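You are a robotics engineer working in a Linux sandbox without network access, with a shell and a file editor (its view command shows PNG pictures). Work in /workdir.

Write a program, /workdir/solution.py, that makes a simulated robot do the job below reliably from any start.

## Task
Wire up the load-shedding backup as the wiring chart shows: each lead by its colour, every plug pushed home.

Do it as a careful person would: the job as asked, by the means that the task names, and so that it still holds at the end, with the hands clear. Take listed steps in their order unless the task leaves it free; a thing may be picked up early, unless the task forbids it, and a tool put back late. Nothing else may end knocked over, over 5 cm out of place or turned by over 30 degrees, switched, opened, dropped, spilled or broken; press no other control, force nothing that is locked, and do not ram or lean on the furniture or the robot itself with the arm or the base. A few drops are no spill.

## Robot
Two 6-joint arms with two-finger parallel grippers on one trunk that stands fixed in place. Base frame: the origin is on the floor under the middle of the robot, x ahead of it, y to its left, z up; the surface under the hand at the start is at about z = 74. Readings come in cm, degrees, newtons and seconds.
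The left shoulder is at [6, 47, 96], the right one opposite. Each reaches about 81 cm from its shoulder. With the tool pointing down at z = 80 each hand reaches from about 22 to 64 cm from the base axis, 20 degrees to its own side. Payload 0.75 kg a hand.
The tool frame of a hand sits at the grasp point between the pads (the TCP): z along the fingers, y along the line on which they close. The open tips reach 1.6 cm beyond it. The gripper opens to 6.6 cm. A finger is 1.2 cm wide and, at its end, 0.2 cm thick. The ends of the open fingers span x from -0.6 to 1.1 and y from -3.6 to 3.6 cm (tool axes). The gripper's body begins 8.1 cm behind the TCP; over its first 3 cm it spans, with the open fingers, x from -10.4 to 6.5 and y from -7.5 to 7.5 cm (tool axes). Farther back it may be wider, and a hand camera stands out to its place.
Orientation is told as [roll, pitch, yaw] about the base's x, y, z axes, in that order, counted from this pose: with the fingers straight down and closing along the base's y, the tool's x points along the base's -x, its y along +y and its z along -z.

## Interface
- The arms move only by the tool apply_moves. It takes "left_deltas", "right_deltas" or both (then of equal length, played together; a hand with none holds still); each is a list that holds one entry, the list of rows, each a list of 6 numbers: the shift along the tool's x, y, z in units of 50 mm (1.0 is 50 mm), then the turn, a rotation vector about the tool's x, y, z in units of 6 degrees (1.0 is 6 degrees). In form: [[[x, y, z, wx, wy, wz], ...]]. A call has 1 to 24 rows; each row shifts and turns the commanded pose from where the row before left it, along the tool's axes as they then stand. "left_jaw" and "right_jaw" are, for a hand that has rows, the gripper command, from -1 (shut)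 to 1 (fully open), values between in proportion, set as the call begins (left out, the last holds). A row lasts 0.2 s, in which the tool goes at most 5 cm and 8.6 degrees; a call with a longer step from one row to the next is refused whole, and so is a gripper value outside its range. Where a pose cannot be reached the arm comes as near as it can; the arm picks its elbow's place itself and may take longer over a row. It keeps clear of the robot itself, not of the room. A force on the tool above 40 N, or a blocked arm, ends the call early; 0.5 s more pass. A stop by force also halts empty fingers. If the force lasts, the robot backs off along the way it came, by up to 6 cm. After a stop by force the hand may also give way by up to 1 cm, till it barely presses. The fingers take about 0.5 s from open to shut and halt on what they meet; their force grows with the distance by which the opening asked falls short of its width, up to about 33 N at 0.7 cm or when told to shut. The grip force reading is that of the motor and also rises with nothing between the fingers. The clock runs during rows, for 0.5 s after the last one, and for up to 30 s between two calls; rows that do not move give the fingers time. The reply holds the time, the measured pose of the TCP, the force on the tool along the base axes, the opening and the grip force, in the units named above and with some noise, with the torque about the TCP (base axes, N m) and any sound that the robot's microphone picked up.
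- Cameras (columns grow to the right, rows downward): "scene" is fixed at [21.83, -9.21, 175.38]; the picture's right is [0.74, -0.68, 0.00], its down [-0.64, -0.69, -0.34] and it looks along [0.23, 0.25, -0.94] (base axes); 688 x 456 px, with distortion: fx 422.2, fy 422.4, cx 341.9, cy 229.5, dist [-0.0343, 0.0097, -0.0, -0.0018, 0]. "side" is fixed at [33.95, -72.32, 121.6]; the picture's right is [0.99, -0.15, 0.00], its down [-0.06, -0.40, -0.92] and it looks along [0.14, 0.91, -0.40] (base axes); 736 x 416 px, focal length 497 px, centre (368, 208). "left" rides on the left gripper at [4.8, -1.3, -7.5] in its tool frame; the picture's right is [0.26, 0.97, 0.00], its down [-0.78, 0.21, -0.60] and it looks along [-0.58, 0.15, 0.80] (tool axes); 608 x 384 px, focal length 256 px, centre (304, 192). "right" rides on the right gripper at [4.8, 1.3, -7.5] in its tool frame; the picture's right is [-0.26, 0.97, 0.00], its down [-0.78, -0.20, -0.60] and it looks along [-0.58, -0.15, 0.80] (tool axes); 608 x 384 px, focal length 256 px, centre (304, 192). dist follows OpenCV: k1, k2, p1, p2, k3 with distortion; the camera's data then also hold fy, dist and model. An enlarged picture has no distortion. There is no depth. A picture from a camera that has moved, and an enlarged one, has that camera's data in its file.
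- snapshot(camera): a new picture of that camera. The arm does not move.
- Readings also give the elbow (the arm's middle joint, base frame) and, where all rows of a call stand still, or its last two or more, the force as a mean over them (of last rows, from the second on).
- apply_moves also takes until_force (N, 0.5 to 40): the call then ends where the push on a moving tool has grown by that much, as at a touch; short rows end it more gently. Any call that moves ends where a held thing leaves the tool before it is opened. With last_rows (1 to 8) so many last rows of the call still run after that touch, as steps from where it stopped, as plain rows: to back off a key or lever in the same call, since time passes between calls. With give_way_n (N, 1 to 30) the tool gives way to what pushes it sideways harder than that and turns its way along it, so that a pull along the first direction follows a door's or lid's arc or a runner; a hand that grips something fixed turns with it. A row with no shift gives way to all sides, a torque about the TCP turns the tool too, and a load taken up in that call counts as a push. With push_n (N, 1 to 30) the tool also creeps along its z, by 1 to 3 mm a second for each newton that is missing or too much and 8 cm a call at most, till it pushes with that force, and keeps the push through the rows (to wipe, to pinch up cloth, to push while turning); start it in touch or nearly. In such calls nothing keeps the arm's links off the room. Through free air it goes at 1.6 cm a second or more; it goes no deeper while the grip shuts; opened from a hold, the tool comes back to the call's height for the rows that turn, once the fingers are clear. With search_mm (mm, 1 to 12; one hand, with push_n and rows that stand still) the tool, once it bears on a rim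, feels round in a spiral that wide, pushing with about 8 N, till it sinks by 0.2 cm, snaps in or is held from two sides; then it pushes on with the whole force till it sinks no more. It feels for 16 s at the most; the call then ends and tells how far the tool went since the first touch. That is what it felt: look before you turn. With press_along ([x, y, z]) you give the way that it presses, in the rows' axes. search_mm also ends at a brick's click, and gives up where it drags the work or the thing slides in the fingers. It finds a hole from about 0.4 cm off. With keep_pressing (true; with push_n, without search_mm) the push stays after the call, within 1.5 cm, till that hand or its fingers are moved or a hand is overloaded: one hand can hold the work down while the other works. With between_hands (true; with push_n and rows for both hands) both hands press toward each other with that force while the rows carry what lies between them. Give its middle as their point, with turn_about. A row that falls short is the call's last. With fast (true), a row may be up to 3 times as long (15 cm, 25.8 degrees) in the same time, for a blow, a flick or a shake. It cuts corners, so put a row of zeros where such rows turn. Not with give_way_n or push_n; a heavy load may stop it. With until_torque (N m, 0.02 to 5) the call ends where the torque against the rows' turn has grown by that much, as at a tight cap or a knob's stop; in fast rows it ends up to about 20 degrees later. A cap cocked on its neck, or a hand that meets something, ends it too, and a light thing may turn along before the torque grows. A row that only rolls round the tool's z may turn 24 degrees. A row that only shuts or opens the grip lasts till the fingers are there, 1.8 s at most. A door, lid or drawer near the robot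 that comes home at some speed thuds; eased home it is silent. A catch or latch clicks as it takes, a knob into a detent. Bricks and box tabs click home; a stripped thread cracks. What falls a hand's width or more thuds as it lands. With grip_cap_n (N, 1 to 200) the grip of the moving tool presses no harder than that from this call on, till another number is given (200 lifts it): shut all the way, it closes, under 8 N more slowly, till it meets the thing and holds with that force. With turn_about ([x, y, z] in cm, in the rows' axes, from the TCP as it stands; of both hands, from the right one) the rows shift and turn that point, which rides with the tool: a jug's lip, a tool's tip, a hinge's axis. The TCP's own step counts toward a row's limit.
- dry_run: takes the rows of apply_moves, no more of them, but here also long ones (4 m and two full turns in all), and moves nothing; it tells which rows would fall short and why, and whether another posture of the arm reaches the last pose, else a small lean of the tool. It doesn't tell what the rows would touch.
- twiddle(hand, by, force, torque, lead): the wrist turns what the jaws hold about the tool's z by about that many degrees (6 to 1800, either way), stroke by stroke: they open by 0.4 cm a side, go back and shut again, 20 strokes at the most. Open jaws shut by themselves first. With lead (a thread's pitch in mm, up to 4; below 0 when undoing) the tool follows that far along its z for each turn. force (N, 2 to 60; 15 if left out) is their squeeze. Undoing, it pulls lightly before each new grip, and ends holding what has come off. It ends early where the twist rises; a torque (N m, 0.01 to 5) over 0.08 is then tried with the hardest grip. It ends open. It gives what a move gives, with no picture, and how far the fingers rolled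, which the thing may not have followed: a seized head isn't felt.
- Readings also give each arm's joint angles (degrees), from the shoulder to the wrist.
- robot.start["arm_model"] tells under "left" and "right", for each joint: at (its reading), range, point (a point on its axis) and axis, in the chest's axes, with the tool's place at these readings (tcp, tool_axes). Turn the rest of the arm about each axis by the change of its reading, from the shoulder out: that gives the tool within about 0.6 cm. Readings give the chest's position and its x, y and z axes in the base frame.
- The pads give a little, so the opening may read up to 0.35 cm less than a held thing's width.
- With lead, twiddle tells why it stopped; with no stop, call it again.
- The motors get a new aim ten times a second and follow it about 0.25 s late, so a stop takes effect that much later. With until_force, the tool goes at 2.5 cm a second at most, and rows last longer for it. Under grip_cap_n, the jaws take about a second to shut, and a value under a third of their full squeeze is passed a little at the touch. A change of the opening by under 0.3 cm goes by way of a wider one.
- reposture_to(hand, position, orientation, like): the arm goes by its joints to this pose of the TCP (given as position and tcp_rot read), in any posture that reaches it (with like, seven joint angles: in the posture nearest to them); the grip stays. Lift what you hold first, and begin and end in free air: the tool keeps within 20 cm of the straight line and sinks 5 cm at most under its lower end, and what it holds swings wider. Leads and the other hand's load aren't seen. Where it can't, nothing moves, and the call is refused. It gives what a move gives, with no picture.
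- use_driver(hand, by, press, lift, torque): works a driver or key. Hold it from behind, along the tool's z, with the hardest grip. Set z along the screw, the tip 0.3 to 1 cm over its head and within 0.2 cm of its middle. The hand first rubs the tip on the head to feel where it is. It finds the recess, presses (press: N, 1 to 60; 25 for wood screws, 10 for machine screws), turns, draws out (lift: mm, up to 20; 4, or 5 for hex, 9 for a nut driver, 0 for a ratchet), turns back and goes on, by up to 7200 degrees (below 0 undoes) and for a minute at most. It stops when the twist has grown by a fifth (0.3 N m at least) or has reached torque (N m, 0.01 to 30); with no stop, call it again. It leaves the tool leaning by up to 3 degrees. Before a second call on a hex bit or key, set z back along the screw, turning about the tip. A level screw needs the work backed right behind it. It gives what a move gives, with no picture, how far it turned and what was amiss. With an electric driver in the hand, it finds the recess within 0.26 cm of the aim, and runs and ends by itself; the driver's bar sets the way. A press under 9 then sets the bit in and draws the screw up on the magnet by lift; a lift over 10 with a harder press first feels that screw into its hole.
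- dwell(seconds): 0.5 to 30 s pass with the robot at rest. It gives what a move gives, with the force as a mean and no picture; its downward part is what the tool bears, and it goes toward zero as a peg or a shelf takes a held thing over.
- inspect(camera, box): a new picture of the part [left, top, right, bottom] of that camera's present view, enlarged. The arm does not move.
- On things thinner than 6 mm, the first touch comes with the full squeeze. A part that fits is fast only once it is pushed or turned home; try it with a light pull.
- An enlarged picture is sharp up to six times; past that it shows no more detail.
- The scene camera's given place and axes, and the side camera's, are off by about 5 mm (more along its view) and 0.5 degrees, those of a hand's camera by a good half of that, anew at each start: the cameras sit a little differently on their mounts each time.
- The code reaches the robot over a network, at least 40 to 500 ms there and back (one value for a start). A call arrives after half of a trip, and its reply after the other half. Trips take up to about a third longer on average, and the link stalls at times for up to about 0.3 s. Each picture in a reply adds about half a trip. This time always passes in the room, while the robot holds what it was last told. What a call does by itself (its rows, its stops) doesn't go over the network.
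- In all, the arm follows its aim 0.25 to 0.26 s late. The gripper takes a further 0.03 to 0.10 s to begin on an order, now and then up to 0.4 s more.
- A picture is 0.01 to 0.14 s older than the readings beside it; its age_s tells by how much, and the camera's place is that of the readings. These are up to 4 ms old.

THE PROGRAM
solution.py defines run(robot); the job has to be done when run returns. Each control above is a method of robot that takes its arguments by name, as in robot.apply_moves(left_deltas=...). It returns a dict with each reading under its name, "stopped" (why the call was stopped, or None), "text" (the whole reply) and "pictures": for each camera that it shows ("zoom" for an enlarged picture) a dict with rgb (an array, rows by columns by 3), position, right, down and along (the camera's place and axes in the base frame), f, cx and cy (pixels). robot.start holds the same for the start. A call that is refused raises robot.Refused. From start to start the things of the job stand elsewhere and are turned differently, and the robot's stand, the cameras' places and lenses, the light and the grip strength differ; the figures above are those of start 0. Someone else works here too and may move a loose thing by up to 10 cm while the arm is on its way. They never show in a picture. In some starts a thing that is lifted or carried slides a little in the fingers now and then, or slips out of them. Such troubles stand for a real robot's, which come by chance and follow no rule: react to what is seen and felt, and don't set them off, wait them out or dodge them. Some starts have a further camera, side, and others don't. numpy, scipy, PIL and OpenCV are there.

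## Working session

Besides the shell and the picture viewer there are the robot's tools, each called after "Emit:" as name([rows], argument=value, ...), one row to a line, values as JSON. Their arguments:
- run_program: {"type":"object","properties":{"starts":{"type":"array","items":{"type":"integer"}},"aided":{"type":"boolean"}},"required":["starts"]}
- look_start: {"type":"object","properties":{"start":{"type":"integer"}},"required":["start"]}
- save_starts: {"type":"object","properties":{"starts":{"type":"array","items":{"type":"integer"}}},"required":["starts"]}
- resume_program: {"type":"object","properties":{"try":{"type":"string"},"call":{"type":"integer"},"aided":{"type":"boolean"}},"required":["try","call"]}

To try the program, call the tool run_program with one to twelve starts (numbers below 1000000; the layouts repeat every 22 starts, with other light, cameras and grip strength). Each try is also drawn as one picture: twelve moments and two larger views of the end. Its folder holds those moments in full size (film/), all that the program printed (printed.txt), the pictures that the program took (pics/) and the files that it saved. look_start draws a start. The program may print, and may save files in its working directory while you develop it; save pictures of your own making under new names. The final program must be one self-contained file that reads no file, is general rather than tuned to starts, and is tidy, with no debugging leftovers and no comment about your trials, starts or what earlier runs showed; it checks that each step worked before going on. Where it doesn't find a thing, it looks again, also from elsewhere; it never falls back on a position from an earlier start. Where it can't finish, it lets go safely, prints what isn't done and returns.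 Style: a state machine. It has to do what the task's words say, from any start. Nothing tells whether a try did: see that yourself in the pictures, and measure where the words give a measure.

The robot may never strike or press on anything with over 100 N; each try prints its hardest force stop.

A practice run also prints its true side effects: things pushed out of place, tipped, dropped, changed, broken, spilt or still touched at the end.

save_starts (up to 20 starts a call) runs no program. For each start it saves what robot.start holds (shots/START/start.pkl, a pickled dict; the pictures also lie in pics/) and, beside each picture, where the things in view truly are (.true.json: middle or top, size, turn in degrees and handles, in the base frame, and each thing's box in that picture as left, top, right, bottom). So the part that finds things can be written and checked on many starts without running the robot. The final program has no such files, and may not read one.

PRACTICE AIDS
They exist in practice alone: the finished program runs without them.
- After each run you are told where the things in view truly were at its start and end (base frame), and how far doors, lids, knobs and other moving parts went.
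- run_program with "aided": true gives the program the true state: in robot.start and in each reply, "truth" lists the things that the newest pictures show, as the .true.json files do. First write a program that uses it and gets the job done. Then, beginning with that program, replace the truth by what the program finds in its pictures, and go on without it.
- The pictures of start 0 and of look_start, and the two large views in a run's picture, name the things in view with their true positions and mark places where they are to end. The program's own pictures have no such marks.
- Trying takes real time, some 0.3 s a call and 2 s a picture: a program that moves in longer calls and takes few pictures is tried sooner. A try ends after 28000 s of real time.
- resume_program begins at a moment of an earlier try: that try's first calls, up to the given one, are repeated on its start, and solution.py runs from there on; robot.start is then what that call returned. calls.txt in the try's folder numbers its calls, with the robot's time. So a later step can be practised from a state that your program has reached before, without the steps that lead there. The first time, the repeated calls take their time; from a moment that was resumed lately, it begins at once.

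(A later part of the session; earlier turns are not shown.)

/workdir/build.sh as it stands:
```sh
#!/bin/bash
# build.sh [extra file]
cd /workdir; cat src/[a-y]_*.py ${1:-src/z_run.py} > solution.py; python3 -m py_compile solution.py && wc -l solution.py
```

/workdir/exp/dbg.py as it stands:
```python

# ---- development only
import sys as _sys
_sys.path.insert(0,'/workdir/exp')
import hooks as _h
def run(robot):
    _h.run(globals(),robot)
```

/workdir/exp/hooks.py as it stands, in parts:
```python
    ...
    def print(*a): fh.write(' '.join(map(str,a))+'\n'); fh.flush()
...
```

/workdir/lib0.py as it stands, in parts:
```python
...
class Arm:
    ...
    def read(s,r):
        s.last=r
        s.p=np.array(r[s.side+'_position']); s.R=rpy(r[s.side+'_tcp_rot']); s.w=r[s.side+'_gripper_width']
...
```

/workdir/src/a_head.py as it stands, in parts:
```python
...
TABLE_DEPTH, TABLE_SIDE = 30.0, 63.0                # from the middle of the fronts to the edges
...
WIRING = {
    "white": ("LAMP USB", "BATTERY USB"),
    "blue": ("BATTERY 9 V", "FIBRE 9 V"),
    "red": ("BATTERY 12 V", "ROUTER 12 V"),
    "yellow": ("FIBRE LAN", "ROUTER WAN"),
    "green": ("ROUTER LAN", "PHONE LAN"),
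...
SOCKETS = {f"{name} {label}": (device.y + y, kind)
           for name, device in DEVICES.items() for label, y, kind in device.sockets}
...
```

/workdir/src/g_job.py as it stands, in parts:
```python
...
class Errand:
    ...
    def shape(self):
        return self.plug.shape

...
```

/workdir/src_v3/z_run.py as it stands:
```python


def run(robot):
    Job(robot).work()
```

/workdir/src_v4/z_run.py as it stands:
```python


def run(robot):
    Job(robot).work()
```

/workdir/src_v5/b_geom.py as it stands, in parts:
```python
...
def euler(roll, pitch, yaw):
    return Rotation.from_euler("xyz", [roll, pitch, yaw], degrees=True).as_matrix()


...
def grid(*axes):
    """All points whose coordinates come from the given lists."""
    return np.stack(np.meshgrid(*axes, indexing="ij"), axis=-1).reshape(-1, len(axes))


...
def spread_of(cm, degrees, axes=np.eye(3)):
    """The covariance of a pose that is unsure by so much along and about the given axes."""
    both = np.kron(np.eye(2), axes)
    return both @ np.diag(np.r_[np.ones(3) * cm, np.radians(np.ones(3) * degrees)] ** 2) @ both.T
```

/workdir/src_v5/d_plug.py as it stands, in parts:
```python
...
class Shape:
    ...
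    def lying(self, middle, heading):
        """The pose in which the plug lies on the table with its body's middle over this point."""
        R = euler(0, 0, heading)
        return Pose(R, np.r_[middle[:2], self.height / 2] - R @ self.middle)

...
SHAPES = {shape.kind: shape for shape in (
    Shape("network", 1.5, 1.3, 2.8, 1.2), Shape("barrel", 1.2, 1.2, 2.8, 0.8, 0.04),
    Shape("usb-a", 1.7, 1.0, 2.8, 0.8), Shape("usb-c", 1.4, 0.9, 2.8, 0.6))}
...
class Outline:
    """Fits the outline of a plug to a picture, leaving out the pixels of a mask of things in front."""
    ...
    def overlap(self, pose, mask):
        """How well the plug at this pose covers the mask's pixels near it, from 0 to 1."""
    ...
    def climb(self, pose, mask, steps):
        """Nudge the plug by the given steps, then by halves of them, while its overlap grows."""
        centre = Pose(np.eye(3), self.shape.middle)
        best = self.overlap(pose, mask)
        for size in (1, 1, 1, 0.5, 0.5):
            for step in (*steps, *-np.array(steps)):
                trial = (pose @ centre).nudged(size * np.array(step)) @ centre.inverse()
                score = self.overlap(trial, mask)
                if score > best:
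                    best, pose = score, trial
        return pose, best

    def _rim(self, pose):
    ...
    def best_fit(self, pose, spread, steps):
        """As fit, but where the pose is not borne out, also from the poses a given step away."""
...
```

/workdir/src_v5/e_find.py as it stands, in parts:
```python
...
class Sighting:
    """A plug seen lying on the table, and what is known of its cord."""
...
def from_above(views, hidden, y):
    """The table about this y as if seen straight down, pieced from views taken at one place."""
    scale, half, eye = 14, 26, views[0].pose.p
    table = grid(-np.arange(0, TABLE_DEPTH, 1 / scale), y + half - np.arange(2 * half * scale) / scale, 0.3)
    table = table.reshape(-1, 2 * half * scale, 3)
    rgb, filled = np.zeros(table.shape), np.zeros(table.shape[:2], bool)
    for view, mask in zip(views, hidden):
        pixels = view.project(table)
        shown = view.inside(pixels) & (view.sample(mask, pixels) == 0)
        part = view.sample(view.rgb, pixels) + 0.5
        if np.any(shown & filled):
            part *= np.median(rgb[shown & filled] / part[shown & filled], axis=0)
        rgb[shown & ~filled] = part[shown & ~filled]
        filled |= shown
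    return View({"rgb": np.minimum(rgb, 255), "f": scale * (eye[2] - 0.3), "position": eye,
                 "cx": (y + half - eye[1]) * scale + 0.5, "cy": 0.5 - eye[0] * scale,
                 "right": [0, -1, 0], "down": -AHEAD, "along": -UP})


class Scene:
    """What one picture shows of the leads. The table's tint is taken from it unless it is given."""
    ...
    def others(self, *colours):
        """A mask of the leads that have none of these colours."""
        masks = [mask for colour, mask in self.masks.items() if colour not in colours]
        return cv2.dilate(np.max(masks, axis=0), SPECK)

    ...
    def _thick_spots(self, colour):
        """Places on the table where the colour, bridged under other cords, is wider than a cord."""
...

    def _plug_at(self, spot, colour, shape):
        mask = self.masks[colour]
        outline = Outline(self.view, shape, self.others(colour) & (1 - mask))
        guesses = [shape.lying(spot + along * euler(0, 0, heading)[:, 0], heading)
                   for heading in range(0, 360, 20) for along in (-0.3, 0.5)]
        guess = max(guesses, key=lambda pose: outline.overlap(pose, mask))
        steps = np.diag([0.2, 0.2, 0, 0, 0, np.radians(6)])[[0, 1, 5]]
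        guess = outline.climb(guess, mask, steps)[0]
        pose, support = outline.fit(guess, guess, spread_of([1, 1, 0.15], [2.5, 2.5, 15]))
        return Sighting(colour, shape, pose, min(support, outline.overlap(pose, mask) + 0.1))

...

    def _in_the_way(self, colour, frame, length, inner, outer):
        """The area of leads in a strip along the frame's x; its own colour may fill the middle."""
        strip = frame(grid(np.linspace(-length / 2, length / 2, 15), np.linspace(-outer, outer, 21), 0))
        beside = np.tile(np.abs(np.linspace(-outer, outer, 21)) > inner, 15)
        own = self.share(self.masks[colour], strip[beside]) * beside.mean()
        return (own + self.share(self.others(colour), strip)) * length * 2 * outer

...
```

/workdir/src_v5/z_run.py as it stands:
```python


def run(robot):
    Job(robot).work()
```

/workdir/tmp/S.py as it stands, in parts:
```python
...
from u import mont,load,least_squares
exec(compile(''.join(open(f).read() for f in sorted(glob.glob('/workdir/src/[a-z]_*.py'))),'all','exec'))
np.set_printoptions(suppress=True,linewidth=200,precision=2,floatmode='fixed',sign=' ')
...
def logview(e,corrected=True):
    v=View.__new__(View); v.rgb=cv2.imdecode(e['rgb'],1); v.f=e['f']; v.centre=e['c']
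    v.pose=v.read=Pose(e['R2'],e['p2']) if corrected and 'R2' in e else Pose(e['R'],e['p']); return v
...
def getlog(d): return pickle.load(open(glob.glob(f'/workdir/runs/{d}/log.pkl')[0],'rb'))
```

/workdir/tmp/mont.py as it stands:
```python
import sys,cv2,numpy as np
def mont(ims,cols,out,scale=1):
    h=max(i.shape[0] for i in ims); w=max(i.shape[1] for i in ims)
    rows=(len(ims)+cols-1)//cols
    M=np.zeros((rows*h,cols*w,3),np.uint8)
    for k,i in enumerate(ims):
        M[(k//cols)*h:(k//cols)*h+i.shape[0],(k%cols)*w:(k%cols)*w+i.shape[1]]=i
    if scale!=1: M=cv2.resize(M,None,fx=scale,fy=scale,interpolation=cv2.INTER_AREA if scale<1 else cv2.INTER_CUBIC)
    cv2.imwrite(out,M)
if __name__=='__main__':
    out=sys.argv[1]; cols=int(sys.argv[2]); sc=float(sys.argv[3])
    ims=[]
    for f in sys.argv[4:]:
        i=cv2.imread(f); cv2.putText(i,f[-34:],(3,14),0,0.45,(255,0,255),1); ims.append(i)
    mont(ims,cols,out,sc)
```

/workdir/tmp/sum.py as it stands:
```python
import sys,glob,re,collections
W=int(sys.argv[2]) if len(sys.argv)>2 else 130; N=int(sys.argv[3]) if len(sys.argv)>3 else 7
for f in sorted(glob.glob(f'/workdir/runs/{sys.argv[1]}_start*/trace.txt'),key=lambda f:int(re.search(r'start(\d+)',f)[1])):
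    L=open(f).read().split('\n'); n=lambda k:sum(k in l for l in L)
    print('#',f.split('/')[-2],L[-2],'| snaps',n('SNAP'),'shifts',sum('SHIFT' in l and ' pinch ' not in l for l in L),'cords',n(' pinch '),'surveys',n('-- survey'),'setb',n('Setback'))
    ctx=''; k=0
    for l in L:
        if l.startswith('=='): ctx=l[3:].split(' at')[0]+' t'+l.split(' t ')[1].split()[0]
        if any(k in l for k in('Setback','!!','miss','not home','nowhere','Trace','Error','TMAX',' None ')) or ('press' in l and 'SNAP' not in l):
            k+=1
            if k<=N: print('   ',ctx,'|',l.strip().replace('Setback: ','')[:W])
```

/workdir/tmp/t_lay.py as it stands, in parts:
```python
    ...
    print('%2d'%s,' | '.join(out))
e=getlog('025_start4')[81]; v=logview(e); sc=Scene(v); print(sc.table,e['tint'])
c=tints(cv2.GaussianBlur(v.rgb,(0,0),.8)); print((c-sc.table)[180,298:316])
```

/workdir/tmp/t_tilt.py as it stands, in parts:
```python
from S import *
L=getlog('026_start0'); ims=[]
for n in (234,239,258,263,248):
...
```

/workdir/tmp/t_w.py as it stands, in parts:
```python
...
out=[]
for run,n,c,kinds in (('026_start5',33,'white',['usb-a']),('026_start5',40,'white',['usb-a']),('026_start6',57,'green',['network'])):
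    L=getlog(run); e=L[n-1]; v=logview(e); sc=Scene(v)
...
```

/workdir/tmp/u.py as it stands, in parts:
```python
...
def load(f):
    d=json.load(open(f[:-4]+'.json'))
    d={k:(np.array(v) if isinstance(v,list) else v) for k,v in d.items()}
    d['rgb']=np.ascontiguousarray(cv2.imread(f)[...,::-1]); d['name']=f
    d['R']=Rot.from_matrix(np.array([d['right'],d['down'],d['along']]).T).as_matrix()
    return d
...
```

View /workdir/tmp/m.jpg

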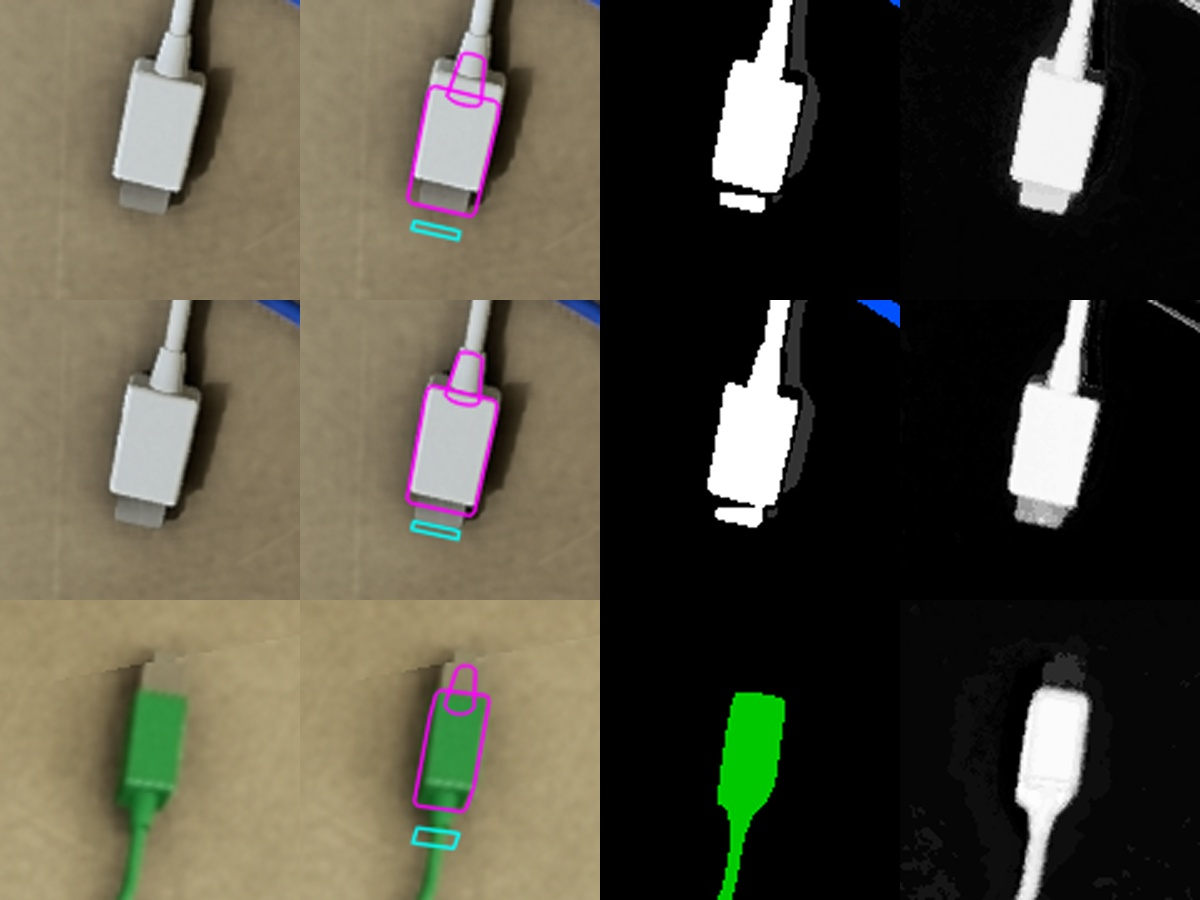

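```bash
cd /workdir && python3 - <<'E'
p='src/e_find.py'; s=open(p).read()
old=s[s.index('    def _plug_at'):s.index('    def _in_the_way')]
new='''    def _plugs_at(self, spot, colour, shape):
        """A plug of this shape fitted to a thick spot: the likelier way round, and the other if in doubt."""
        mask = self.masks[colour]
        outline = Outline(self.view, shape, self.others(colour) & (1 - mask))
        guesses = [shape.lying(spot + along * euler(0, 0, heading)[:, 0], heading)
                   for heading in range(0, 360, 20) for along in (-0.3, 0.5)]
        likeliest = max(guesses, key=lambda pose: outline.overlap(pose, mask))
        steps = np.diag([0.2, 0.2, 0, 0, 0, np.radians(6)])[[0, 1, 5]]
        for about in (0, 180):
            guess = outline.climb(shape.lying(likeliest(shape.middle), likeliest.heading + about), mask, steps)
            pose, support = outline.best_fit(guess, spread_of([1, 1, 0.15], [2.5, 2.5, 15]),
                                             [-0.4 * np.eye(6)[0]])
            yield Sighting(colour, shape, pose, min(support, outline.overlap(pose, mask) + 0.1))
            if support > 0.9:
                break

    def plugs(self, colour, kinds):
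        """The plugs of this colour and these kinds that lie in view, the clearest first."""
        found = [max((plug for kind in kinds for plug in self._plugs_at(spot, colour, SHAPES[kind])),
                     key=lambda plug: plug.score) for spot in self._thick_spots(colour)]
        return sorted((plug for plug in found if plug.score > 0.66), key=lambda plug: -plug.score)

'''
s=s.replace(old,new)
s=s.replace('''    scale, half, eye = 14, 26, views[0].pose.p
    table = grid(-np.arange(0, TABLE_DEPTH, 1 / scale), y + half - np.arange(2 * half * scale) / scale, 0.3)
''','''    scale, half, far, eye = 14, 26, 2, views[0].pose.p
    table = grid(np.arange(far, -TABLE_DEPTH, -1 / scale), y + half - np.arange(2 * half * scale) / scale, 0.3)
''').replace('''"cy": 0.5 - eye[0] * scale,''','''"cy": (far - eye[0]) * scale + 0.5,''')
open(p,'w').write(s)
p='src/d_plug.py'; s=open(p).read()
s=s.replace("        return pose, best\n","        return pose\n")
open(p,'w').write(s)
E
grep -n "climb" src/*.py exp/hooks.py
cat > tmp/t_det.py <<'E'
import sys,glob,pickle,time
src=sys.argv[1]
exec(open('/workdir/tmp/S.py').read().replace('/workdir/src/','/workdir/%s/'%src))
out={}; t=time.time()
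for run in ('026_start5','026_start6','026_start0','025_start10','025_start4'):
    for e in getlog(run):
        if e['state'] not in('top','locate') or (e['state']=='locate' and abs(e['f']-256*1.4)>30): continue
        sc=Scene(logview(e))
        for c in WIRING:
            so=[s for s in WIRING[c] if s not in e['home']]
            if so: out[run,e['n'],c]=[(p.score,p.shape.kind,p.middle,p.pose.heading) for p in sc.plugs(c,sorted({SOCKETS[s][1] for s in so}))]
pickle.dump(out,open(f'/workdir/tmp/det_{src}.pkl','wb')); print(src,time.time()-t)
E
cd tmp; python3 t_det.py src_v5 & python3 t_det.py src; wait
python3 - <<'E'
import pickle,numpy as np
A,B=[pickle.load(open(f'/workdir/tmp/det_{s}.pkl','rb')) for s in('src_v5','src')]
n=0
for k in A:
    a,b=A[k],B[k]; n+=len(a)
    same=lambda p,q:np.linalg.norm(p[2]-q[2])<.25 and abs((p[3]-q[3]+180)%360-180)<10 and p[1]==q[1]
    f=lambda L:[('%.2f'%p[0],p[1],p[2][:2].round(1).tolist(),round(p[3])) for p in L]
    oa=[p for p in a if not any(same(p,q) for q in b)]; ob=[p for p in b if not any(same(p,q) for q in a)]
    if oa or ob: print(k,f(oa),'->',f(ob))
print(n)
E
```

```text
src/d_plug.py:89:    def climb(self, pose, mask, steps):
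src/e_find.py:118:            guess = outline.climb(shape.lying(likeliest(shape.middle), likeliest.heading + about), mask, steps)
src_v5 117.93062210083008
src 205.62078094482422
('026_start5', 26, 'blue') [('0.73', 'barrel', [-3.6, 32.5], -172)] -> []
('026_start5', 26, 'green') [] -> [('0.83', 'network', [-15.5, -6.9], 21)]
('026_start5', 33, 'white') [] -> [('0.92', 'usb-a', [-12.9, 26.9], -67)]
('026_start5', 40, 'white') [('0.78', 'usb-a', [-12.8, 26.7], -66)] -> [('0.88', 'usb-a', [-12.9, 26.9], -67)]
('026_start5', 50, 'yellow') [] -> [('0.67', 'network', [-12.3, -27.6], -25)]
('026_start5', 129, 'blue') [('0.73', 'barrel', [-6.7, 20.0], 180)] -> [('0.82', 'barrel', [-6.4, 20.0], 0)]
('026_start5', 139, 'blue') [] -> [('0.72', 'barrel', [-9.2, 34.4], 27)]
('026_start6', 19, 'blue') [('0.70', 'barrel', [-7.7, 34.9], -23)] -> [('0.90', 'barrel', [-8.4, 35.2], -23)]
('026_start6', 57, 'green') [('0.82', 'network', [-5.9, -52.9], 169)] -> [('0.92', 'network', [-5.9, -52.9], -10)]
('026_start6', 92, 'red') [] -> [('1.00', 'barrel', [-8.8, 1.6], 51)]
('026_start6', 96, 'red') [] -> [('1.00', 'barrel', [-2.3, -19.6], -7)]
('026_start0', 33, 'red') [] -> [('0.74', 'barrel', [-15.9, 25.1], 9)]
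('025_start10', 38, 'green') [('0.89', 'network', [-8.3, -17.7], 170)] -> [('0.91', 'network', [-8.2, -17.7], -10)]
('025_start10', 41, 'green') [('0.86', 'network', [-8.2, -17.7], 170)] -> [('0.93', 'network', [-8.2, -17.7], -10)]
('025_start10', 50, 'green') [('0.82', 'network', [-8.8, -17.6], 171)] -> [('0.86', 'network', [-8.8, -17.5], -9)]
('025_start10', 53, 'red') [] -> [('0.67', 'barrel', [-8.2, 5.7], -14)]
('025_start10', 54, 'green') [('0.89', 'network', [-8.3, -17.7], 170)] -> [('0.94', 'network', [-8.3, -17.7], -10)]
('025_start10', 65, 'green') [('0.87', 'network', [-8.1, -17.7], 170)] -> [('0.95', 'network', [-8.1, -17.7], -10)]
('025_start10', 73, 'blue') [('0.71', 'barrel', [-6.6, 36.6], 176)] -> []
('025_start10', 97, 'red') [] -> [('0.73', 'barrel', [-5.4, 14.5], 161)]
('025_start10', 102, 'blue') [('0.71', 'barrel', [-11.4, 12.3], 177)] -> [('0.84', 'barrel', [-10.8, 12.2], 179)]
('025_start10', 113, 'red') [] -> [('0.69', 'barrel', [-8.7, 6.0], 162)]
('025_start4', 93, 'blue') [('0.75', 'barrel', [-6.1, 27.0], 174)] -> [('0.95', 'barrel', [-6.0, 26.9], -7)]
718
```

```bash
cd /workdir && ./build.sh exp/dbg.py; awk 'length>112{print FILENAME":"FNR": "length}' src/*.py
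```

```text
1836 solution.py
src/g_job.py:190: 113
src/g_job.py:473: 114
```

Emit:
run_program(starts=[22,25,30,40,42,26])

```text
start 22: the program ran to its end; ended at 1052 s after 715 calls; force stops 2, the hardest at 40 N; side effects: none; picture: runs/027_start22/film.png
truly, at the start (base frame, cm): blue lead middle [36.6, 37.5, 74.2]; blue plug middle [47.6, 43.4, 74.6], turned -83.0 degrees; blue plug middle [48.7, 34.3, 74.6], turned -83.0 degrees; white lead middle [35.6, 20.7, 74.2]; white plug middle [44.6, 27.9, 74.4], turned -81.0 degrees; white plug middle [48.9, 19.3, 74.5], turned -75.0 degrees; red lead middle [29.7, 18.4, 74.3]; red plug middle [40.6, 23.7, 74.6], turned -85.0 degrees; red plug middle [41.7, 16.6, 74.6], turned -77.0 degrees; green lead middle [38.1, -7.3, 74.3]; green plug middle [49.1, -1.1, 74.6], turned -82.0 degrees; green plug middle [50.4, -10.2, 74.6], turned -82.0 degrees; yellow lead middle [36.9, -12.3, 74.3]; yellow plug middle [48.2, -6.5, 74.6], turned -84.0 degrees; yellow plug middle [49.1, -15.6, 74.6], turned -84.0 degrees
truly, at the end (base frame, cm): blue lead middle [32.5, 20.1, 74.2]; blue plug middle [42.5, 22.6, 74.6], turned -95.0 degrees; blue plug middle [44.9, 21.6, 74.6], turned -70.0 degrees; white lead middle [46.4, 39.7, 76.7]; white plug middle [57.5, 46.5, 77.8], turned -90.0 degrees; white plug middle [57.6, 34.5, 77.8], turned 90.0 degrees; red lead middle [48.0, 9.4, 75.7]; red plug middle [57.6, 22.5, 77.8], turned -90.0 degrees; red plug middle [57.6, -3.5, 77.8], turned -90.0 degrees; green lead middle [46.3, -21.0, 75.9]; green plug middle [57.8, -15.5, 77.8], turned -90.0 degrees; green plug middle [57.8, -27.0, 77.8], turned -90.0 degrees; yellow lead middle [46.5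, -1.6, 75.8]; yellow plug middle [57.8, 6.0, 77.8], turned -90.0 degrees; yellow plug middle [57.8, -9.5, 77.8], turned -90.0 degrees

start 25: the program ran to its end; ended at 793 s after 527 calls; force stops 0; side effects: none; picture: runs/027_start25/film.png
truly, at the start (base frame, cm): blue lead middle [34.1, 30.7, 74.2]; blue plug middle [45.2, 35.7, 74.6], turned -93.0 degrees; blue plug middle [46.3, 26.0, 74.6], turned -92.0 degrees; white lead middle [33.9, 29.0, 74.4]; white plug middle [46.6, 30.3, 74.4], turned -104.0 degrees; white plug middle [43.3, 21.4, 74.5], turned -101.0 degrees; red lead middle [31.0, 14.5, 74.2]; red plug middle [43.5, 14.1, 74.6], turned -114.0 degrees; red plug middle [39.8, 5.6, 74.6], turned -114.0 degrees; green lead middle [37.6, -9.8, 74.3]; green plug middle [48.7, -3.8, 74.6], turned -83.0 degrees; green plug middle [49.8, -13.0, 74.6], turned -83.0 degrees; yellow lead middle [29.2, -18.6, 74.3]; yellow plug middle [41.8, -18.4, 74.6], turned -111.0 degrees; yellow plug middle [38.6, -27.1, 74.6], turned -111.0 degrees
truly, at the end (base frame, cm): blue lead middle [41.6, 20.0, 75.8]; blue plug middle [52.6, 28.5, 77.8], turned -90.0 degrees; blue plug middle [52.6, 12.0, 77.8], turned -90.0 degrees; white lead middle [41.3, 40.5, 76.0]; white plug middle [52.4, 46.5, 77.9], turned -89.0 degrees; white plug middle [52.6, 34.5, 77.8], turned -90.0 degrees; red lead middle [43.0, 9.4, 75.8]; red plug middle [52.6, 22.5, 77.8], turned -90.0 degrees; red plug middle [52.6, -3.5, 77.8], turned -91.0 degrees; green lead middle [41.3, -21.1, 75.8]; green plug middle [52.8, -15.5, 77.8], turned -90.0 degrees; green plug middle [52.8, -27.0, 77.8], turned -90.0 degrees; yellow lead middle [41.5, -1.7, 75.8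]; yellow plug middle [52.8, 6.0, 77.8], turned -90.0 degrees; yellow plug middle [52.8, -9.5, 77.8], turned -90.0 degrees

start 30: the program ran to its end; ended at 786 s after 550 calls; force stops 0; side effects: none; picture: runs/027_start30/film.png
truly, at the start (base frame, cm): blue lead middle [31.1, 16.3, 74.2]; blue plug middle [41.5, 23.4, 74.6], turned -77.0 degrees; blue plug middle [43.5, 14.4, 74.6], turned -77.0 degrees; white lead middle [37.4, 1.5, 74.2]; white plug middle [47.3, 7.7, 74.4], turned -73.0 degrees; white plug middle [50.2, -1.1, 74.5], turned -73.0 degrees; red lead middle [28.9, -7.7, 74.2]; red plug middle [40.6, -3.5, 74.6], turned -92.0 degrees; red plug middle [40.3, -12.7, 74.6], turned -92.0 degrees; green lead middle [32.9, -26.5, 74.3]; green plug middle [44.5, -21.5, 74.6], turned -88.0 degrees; green plug middle [44.9, -30.7, 74.6], turned -88.0 degrees; yellow lead middle [34.7, -41.7, 74.3]; yellow plug middle [45.2, -34.7, 74.6], turned -78.0 degrees; yellow plug middle [47.2, -43.7, 74.6], turned -78.0 degrees
truly, at the end (base frame, cm): blue lead middle [41.5, 0.2, 75.7]; blue plug middle [52.6, 8.5, 77.8], turned -90.0 degrees; blue plug middle [52.6, -8.0, 77.7], turned -91.0 degrees; white lead middle [41.3, 21.4, 75.9]; white plug middle [52.5, 26.5, 77.8], turned -90.0 degrees; white plug middle [52.6, 14.5, 77.8], turned -90.0 degrees; red lead middle [43.0, -10.4, 75.8]; red plug middle [52.6, 2.5, 77.8], turned -90.0 degrees; red plug middle [52.6, -23.5, 77.8], turned -90.0 degrees; green lead middle [41.3, -41.1, 75.9]; green plug middle [52.8, -35.5, 77.8], turned -90.0 degrees; green plug middle [52.8, -47.0, 77.8], turned -90.0 degrees; yellow lead middle [41.5, -21.6, 75.8]; yellow plug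 middle [52.8, -14.0, 77.8], turned -90.0 degrees; yellow plug middle [52.8, -29.5, 77.8], turned -90.0 degrees

start 40: the program ran to its end; ended at 961 s after 547 calls; force stops 0; side effects: none; picture: runs/027_start40/film.png
truly, at the start (base frame, cm): blue lead middle [28.8, 47.9, 74.2]; blue plug middle [41.2, 49.8, 74.6], turned -103.0 degrees; blue plug middle [39.1, 40.8, 74.6], turned -103.0 degrees; white lead middle [27.3, 33.4, 74.2]; white plug middle [39.6, 32.2, 74.4], turned -117.0 degrees; white plug middle [35.5, 24.0, 74.5], turned -117.0 degrees; red lead middle [27.3, 7.9, 74.2]; red plug middle [35.6, 17.2, 74.6], turned -64.0 degrees; red plug middle [39.7, 9.0, 74.6], turned -64.0 degrees; green lead middle [30.7, -11.2, 74.3]; green plug middle [37.7, -0.7, 74.6], turned -55.0 degrees; green plug middle [43.0, -8.2, 74.6], turned -55.0 degrees; yellow lead middle [31.9, -32.4, 74.3]; yellow plug middle [38.3, -21.5, 74.6], turned -52.0 degrees; yellow plug middle [44.0, -28.7, 74.6], turned -52.0 degrees
truly, at the end (base frame, cm): blue lead middle [36.6, 20.1, 75.8]; blue plug middle [47.6, 28.5, 77.8], turned -89.0 degrees; blue plug middle [47.6, 12.0, 77.8], turned -89.0 degrees; white lead middle [36.3, 40.3, 75.8]; white plug middle [47.5, 46.5, 77.8], turned -90.0 degrees; white plug middle [47.6, 34.5, 77.7], turned -90.0 degrees; red lead middle [37.9, 9.4, 75.7]; red plug middle [47.6, 22.5, 77.8], turned -90.0 degrees; red plug middle [47.6, -3.5, 77.8], turned -91.0 degrees; green lead middle [36.3, -21.1, 75.8]; green plug middle [47.8, -15.5, 77.8], turned -90.0 degrees; green plug middle [47.8, -27.0, 77.8], turned -90.0 degrees; yellow lead middle [36.5, -1.7, 75.8]; yellow plug middle [47.8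, 6.0, 77.8], turned -90.0 degrees; yellow plug middle [47.8, -9.5, 77.8], turned -90.0 degrees

start 42: the program ran to its end; ended at 1036 s after 618 calls; force stops 1, the hardest at 40 N; side effects: none; picture: runs/027_start42/film.png
truly, at the start (base frame, cm): blue lead middle [35.0, 31.7, 74.3]; blue plug middle [42.3, 41.7, 74.6], turned -55.0 degrees; blue plug middle [47.4, 34.0, 74.6], turned -59.0 degrees; white lead middle [33.8, 23.1, 74.3]; white plug middle [45.3, 26.3, 74.5], turned -99.0 degrees; white plug middle [45.4, 18.1, 74.5], turned -93.0 degrees; red lead middle [36.3, 11.7, 74.2]; red plug middle [48.6, 14.3, 74.6], turned -99.0 degrees; red plug middle [47.0, 5.2, 74.6], turned -99.0 degrees; green lead middle [28.9, -10.1, 74.3]; green plug middle [37.5, -0.8, 74.6], turned -64.0 degrees; green plug middle [41.5, -9.0, 74.6], turned -64.0 degrees; yellow lead middle [26.9, -22.6, 74.2]; yellow plug middle [37.7, -16.0, 74.6], turned -80.0 degrees; yellow plug middle [39.3, -25.0, 74.6], turned -80.0 degrees
truly, at the end (base frame, cm): blue lead middle [41.6, 20.1, 75.7]; blue plug middle [52.6, 28.5, 77.8], turned -90.0 degrees; blue plug middle [52.6, 12.0, 77.8], turned -90.0 degrees; white lead middle [43.1, 37.8, 76.4]; white plug middle [52.5, 46.5, 77.8], turned 90.0 degrees; white plug middle [52.6, 34.5, 77.8], turned 90.0 degrees; red lead middle [42.9, 9.5, 75.7]; red plug middle [52.6, 22.5, 77.8], turned -89.0 degrees; red plug middle [52.6, -3.5, 77.7], turned -91.0 degrees; green lead middle [41.3, -20.9, 75.8]; green plug middle [52.8, -15.5, 77.8], turned -90.0 degrees; green plug middle [52.8, -27.0, 77.8], turned -90.0 degrees; yellow lead middle [41.5, -1.6, 75.8]; yellow plug middle [52.8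, 6.0, 77.8], turned -90.0 degrees; yellow plug middle [52.8, -9.5, 77.8], turned -90.0 degrees

start 26: the program ran to its end; ended at 848 s after 501 calls; force stops 0; side effects: none; picture: runs/027_start26/film.png
truly, at the start (base frame, cm): blue lead middle [36.0, 23.6, 74.3]; blue plug middle [48.2, 26.1, 74.6], turned -97.0 degrees; blue plug middle [46.7, 17.1, 74.6], turned -103.0 degrees; white lead middle [36.3, 18.7, 74.2]; white plug middle [48.7, 21.1, 74.4], turned -101.0 degrees; white plug middle [46.4, 12.1, 74.5], turned -98.0 degrees; red lead middle [26.8, 9.8, 74.3]; red plug middle [36.7, 17.8, 74.7], turned -75.0 degrees; red plug middle [39.4, 7.6, 74.6], turned -76.0 degrees; green lead middle [25.6, -6.8, 74.2]; green plug middle [38.1, -8.7, 74.6], turned -120.0 degrees; green plug middle [33.5, -16.7, 74.6], turned -120.0 degrees; yellow lead middle [33.6, -24.1, 74.3]; yellow plug middle [46.2, -25.9, 74.6], turned -119.0 degrees; yellow plug middle [41.6, -33.9, 74.6], turned -119.0 degrees
truly, at the end (base frame, cm): blue lead middle [41.6, 10.1, 75.8]; blue plug middle [52.6, 18.5, 77.8], turned -90.0 degrees; blue plug middle [52.6, 2.0, 77.8], turned -90.0 degrees; white lead middle [41.3, 30.3, 75.9]; white plug middle [52.5, 36.5, 77.8], turned -90.0 degrees; white plug middle [52.6, 24.5, 77.8], turned -90.0 degrees; red lead middle [42.9, -0.3, 75.8]; red plug middle [52.6, 12.5, 77.8], turned -90.0 degrees; red plug middle [52.6, -13.5, 77.8], turned -91.0 degrees; green lead middle [41.3, -31.1, 75.9]; green plug middle [52.8, -25.5, 77.8], turned -90.0 degrees; green plug middle [52.8, -37.0, 77.8], turned -90.0 degrees; yellow lead middle [41.5, -11.6, 75.8]; yellow plug middle [52.8, -4.0, 77.8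], turned -90.0 degrees; yellow plug middle [52.8, -19.5, 77.8], turned -90.0 degrees
```

```bash
cd /workdir; cp -r src src_v6; python3 tmp/sum.py 027 170 22
```

```text
# 027_start22 END t 1052.3 pics 311 cpu 114 home 8 | snaps 8 shifts 6 cords 1 surveys 5 setb 0
    red -> ROUTER 12 V t307.0 | A blue plug is nowhere to be seen.
    red -> ROUTER 12 V t307.0 | A blue plug is nowhere to be seen.
    red -> ROUTER 12 V t307.0 | A blue plug is nowhere to be seen.
    red -> ROUTER 12 V t307.0 | A blue plug is nowhere to be seen.
# 027_start25 END t 792.6 pics 194 cpu 61 home 10 | snaps 10 shifts 6 cords 0 surveys 1 setb 0
# 027_start26 END t 847.6 pics 180 cpu 61 home 10 | snaps 10 shifts 3 cords 1 surveys 1 setb 0
# 027_start30 END t 786.0 pics 210 cpu 69 home 10 | snaps 10 shifts 5 cords 0 surveys 1 setb 0
    white -> LAMP USB t716.6 | gap LAMP USB None n17 s0.51 pic 189
    white -> LAMP USB t716.6 | gap LAMP USB None n21 s0.62 pic 191
    white -> LAMP USB t716.6 | gap LAMP USB None n17 s0.50 pic 193
    white -> LAMP USB t716.6 | gap LAMP USB None n22 s0.57 pic 195
    white -> LAMP USB t716.6 | gap BATTERY USB None n33 s0.68 pic 197
# 027_start40 END t 961.0 pics 204 cpu 61 home 10 | snaps 10 shifts 5 cords 0 surveys 1 setb 0
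# 027_start42 END t 1035.9 pics 234 cpu 142 home 10 | snaps 10 shifts 3 cords 2 surveys 2 setb 5
    white -> 36 t113.1 | the white cord lies free nowhere within reach.
    white -> 36 t149.6 | the white cord lies free nowhere within reach.
    white -> 36 t187.3 | the white cord lies free nowhere within reach.
    white -> 36 t194.5 | the white cord lies free nowhere within reach.
    green -> PHONE LAN t834.9 | miss pick [-0.06 -0.14 -0.97 -0.00 0.02 0.00] at [-8.6 -48.3 2.2] rows 4 call 486 q [ 25.   29.9   0.  118.8 -59.2  31.9 116.4] | stops so far: 1, the hardest at 40 N sto
    green -> PHONE LAN t834.9 | the right arm was stopped in row 1 (right hand): the force on the tool passed its limit at 40 N (the readings are from after the stop); the commanded pose is now the meas
    white -> LAMP USB t910.4 | gap LAMP USB None n24 s0.69 pic 204
    white -> LAMP USB t910.4 | gap LAMP USB None n25 s0.64 pic 206
    white -> BATTERY USB t965.1 | gap LAMP USB None n17 s0.68 pic 219
    white -> BATTERY USB t965.1 | gap LAMP USB None n18 s0.60 pic 221
```

```bash
cd /workdir && grep -v -e '   bear' -e '   hold' -e '   close' -e SNAP -e '   gap' runs/027_start22/trace.txt | cut -c1-150 | head -60; echo; grep -v -e '   bear' -e '   hold' -e '   close' -e SNAP -e '   gap' runs/027_start42/trace.txt | cut -c1-170 | head -50
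```

```text
-- find_row t 0.0 pic 0
-- survey t 15.9 pic 6
== white -> 51 at [-14.2 19.9] h 9 t 36.0 call 29 cord 14 under  pic 15
 pick left -8 at [-14.2 18.9 0.4] h 10 sc 0.99  SHIFT to [-8.1 50.4] h 0 pic 19
== white -> 42 at [-14.6 15.3] h -70 t 81.1 call 56 cord 17 under [(11, 'red')] pic 26
-- unthread t 81.1 pic 26
   cord ('[0.00 0.00]', 'clutter 0.00') behind 14.2 pic 30
 pinch left -8 at [-19.9 26.9 0.2] h -66 sc 1.00 behind 14.2 SHIFT to [-8.1 41.4] h 0 pic 30
   width 0.29
== white -> 59 at [-12.0 47.8] h 69 t 123.6 call 79 cord 25 under  pic 33
 pick left -8 at [-12.1 47.8 0.6] h 70 sc 1.00  SHIFT to [-8.1 58.6] h 0 pic 37
== green -> -41 at [-9.0 -19.7] h 8 t 172.7 call 106 cord 25 under  pic 44
 pick right -8 at [-8.6 -19.2 0.4] h 8 sc 1.00  SHIFT to [-8.1 -40.9] h 0 pic 48
== green -> -32 at [-9.8 -11.3] h 50 t 213.4 call 132 cord 25 under  pic 55
 pick right -16 at [-9.8 -11.4 0.6] h 49 sc 1.00  SHIFT to [-8.1 -31.7] h 0 pic 59
== red -> ROUTER 12 V at [-16.6 8.7] h -76 t 255.7 call 160 cord 25 under  pic 66
 pick left -40 at [-16.4 8.7 0.6] h -76 sc 1.00  SHIFT to [-21.7 -22.5] h -25 pic 70
== red -> ROUTER 12 V at [-22.4 -22.0] h -53 t 307.0 call 186 cord 12 under  pic 74
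 pick right -44 at [-22.6 -21.8 0.9] h -53 sc 0.95   pic 75
-- survey t 356.3 pic 85
-- search_sockets t 421.0 pic 113
A blue plug is nowhere to be seen.
-- survey t 427.5 pic 117
-- search_sockets t 492.9 pic 145
A blue plug is nowhere to be seen.
-- survey t 499.4 pic 149
-- search_sockets t 566.9 pic 177
A blue plug is nowhere to be seen.
-- survey t 573.4 pic 181
-- search_sockets t 641.3 pic 209
A blue plug is nowhere to be seen.
== red -> BATTERY 12 V at [-19.2 15.3] h 55 t 648.0 call 440 cord 24 under  pic 213
 pick left -28 at [-19.2 15.7 0.3] h 54 sc 1.00   pic 214
== yellow -> FIBRE LAN at [-11.1 -16.0] h 6 t 697.2 call 473 cord 25 under  pic 224
 pick right -16 at [-10.9 -16.0 0.6] h 6 sc 1.00  SHIFT to [-20.1 -4.0] h 0 pic 228
== yellow -> FIBRE LAN at [-21.1 -4.3] h 37 t 743.6 call 499 cord 9 under  pic 232
 pick left -32 at [-21.2 -4.0 0.5] h 38 sc 1.00   pic 233
== yellow -> ROUTER WAN at [-10.2 -23.6] h -44 t 792.3 call 532 cord 25 under  pic 243
 pick right -28 at [-10.3 -23.6 0.6] h -45 sc 0.95   pic 244
== green -> ROUTER LAN at [-9.9 -31.5] h -4 t 838.8 call 564 cord 25 under  pic 254
 pick right -28 at [-9.7 -31.6 0.4] h -4 sc 1.00   pic 255
== green -> PHONE LAN at [-10.1 -40.8] h -35 t 884.8 call 596 cord 25 under  pic 265
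 pick right -28 at [-10.2 -41.2 0.5] h -35 sc 1.00   pic 266
== white -> BATTERY USB at [-16.3 46.4] h -90 t 933.9 call 629 cord 25 under  pic 276
 pick left -28 at [-16.3 45.7 0.6] h -88 sc 0.80   pic 277
== white -> LAMP USB at [-11.6 45.5] h 50 t 989.5 call 667 cord 25 under  pic 290
 pick left -28 at [-11.6 45.8 0.5] h 50 sc 1.00   pic 291
-- check t 1033.0 pic 298
-- finish t 1049.4 pic 311
Not done: the blue lead is not plugged into BATTERY 9 V.
Not done: the blue lead is not plugged into FIBRE 9 V.
END t 1052.3 pics 311 cpu 114 home 8

-- find_row t 0.0 pic 0
-- survey t 19.8 pic 7
== white -> 48 at [-8.9 16.7] h -10 t 49.1 call 37 cord 25 under [(18, 'blue'), (19, 'blue')] pic 19
-- unthread t 49.1 pic 19
   cord ('[-0.00 0.08]', 'clutter 0.00') behind 20.6 pic 23
 pinch left 0 at [-27.4 16.5 0.2] h 1 sc 0.97 behind 20.6 SHIFT to [-5.1 47.7] h 0 pic 23
   width 0.32
== white -> 36 at [-12.2 -17.9] h 19 t 113.1 call 70 cord 0 under [(4, 'green')] pic 29
   ENTANGLED True pic 33
-- unthread t 142.7 pic 33
Setback: the white cord lies free nowhere within reach.
-- recover t 142.7 pic 33
== white -> 36 at [-12.2 -18.0] h 18 t 149.6 call 83 cord 0 under [(4, 'green')] pic 36
   ENTANGLED True pic 40
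-- unthread t 180.3 pic 40
Setback: the white cord lies free nowhere within reach.
-- recover t 180.3 pic 40
== white -> 36 at [-12.1 -18.0] h 19 t 187.3 call 96 cord 0 under [(4, 'green')] pic 43
-- unthread t 187.3 pic 43
Setback: the white cord lies free nowhere within reach.
-- recover t 187.3 pic 43
== white -> 36 at [-12.2 -18.0] h 19 t 194.5 call 100 cord 0 under [(4, 'green')] pic 46
   ENTANGLED True pic 50
-- unthread t 225.0 pic 50
Setback: the white cord lies free nowhere within reach.
-- recover t 225.0 pic 50
== green -> -51 at [-13.2 -18.6] h 25 t 231.7 call 112 cord 16 under  pic 53
 pick right -8 at [-13.0 -18.2 0.3] h 25 sc 0.99  SHIFT to [-5.2 -50.6] h 25 pic 57
-- survey t 281.2 pic 64
== green -> -43 at [-19.1 -23.8] h 81 t 310.6 call 155 cord 25 under  pic 73
   ENTANGLED True pic 77
-- unthread t 321.6 pic 77
   cord ('[0.00 0.00]', 'clutter 0.00') behind 7.8 pic 81
 pinch right -8 at [-20.4 -30.1 0.2] h 78 sc 0.93 behind 7.8 SHIFT to [-8.1 -42.7] h 0 pic 81
   width 0.3
== red -> ROUTER 12 V at [-7.4 -4.3] h -10 t 369.7 call 191 cord 25 under  pic 87
 pick left -40 at [-7.2 -3.7 0.9] h -10 sc 1.00  SHIFT to [-8.1 -13.3] h 0 pic 91
== red -> ROUTER 12 V at [-10.2 -13.9] h -8 t 418.2 call 217 cord 25 under  pic 95
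 pick right -28 at [-9.4 -13.4 0.8] h -8 sc 1.00   pic 96
== red -> BATTERY 12 V at [-5.9 4.3] h 18 t 478.0 call 250 cord 25 under  pic 106
 pick left -28 at [-5.7 4.7 0.7] h 20 sc 1.00   pic 107
== yellow -> FIBRE LAN at [-16.5 -25.1] h 13 t 529.2 call 283 cord 12 under  pic 117
 pick right -8 at [-16.4 -25.2 0.8] h 12 sc 1.00  SHIFT to [-15.6 -10.1] h 0 pic 121
== yellow -> FIBRE LAN at [-16.8 -10.3] h 21 t 565.8 call 306 cord 12 under  pic 125
 pick left -28 at [-16.9 -10.4 0.6] h 20 sc 1.00   pic 126
== yellow -> ROUTER WAN at [-14.8 -30.1] h -70 t 620.6 call 340 cord 17 under  pic 136
 pick right -28 at [-15.2 -30.0 0.8] h -71 sc 0.96   pic 137
== blue -> FIBRE 9 V at [-10.1 24.3] h 20 t 675.0 call 375 cord 25 under  pic 147
 pick left -28 at [-9.9 24.4 0.8] h 20 sc 1.00   pic 148
== blue -> BATTERY 9 V at [-12.6 29.7] h 65 t 727.3 call 408 cord 23 under  pic 158
```

```bash
cd /workdir/runs && A=027_start22/dbg; B=027_start42/dbg; python3 /workdir/tmp/mont.py /workdir/tmp/m.jpg 3 0.62 $A/015.jpg $A/026.jpg $A/033.jpg $A/066.jpg $A/085.jpg $A/088.jpg $A/091.jpg $A/213.jpg $A/276.jpg $B/019.jpg $B/029.jpg $B/033.jpg
```

```text
(no output)
```

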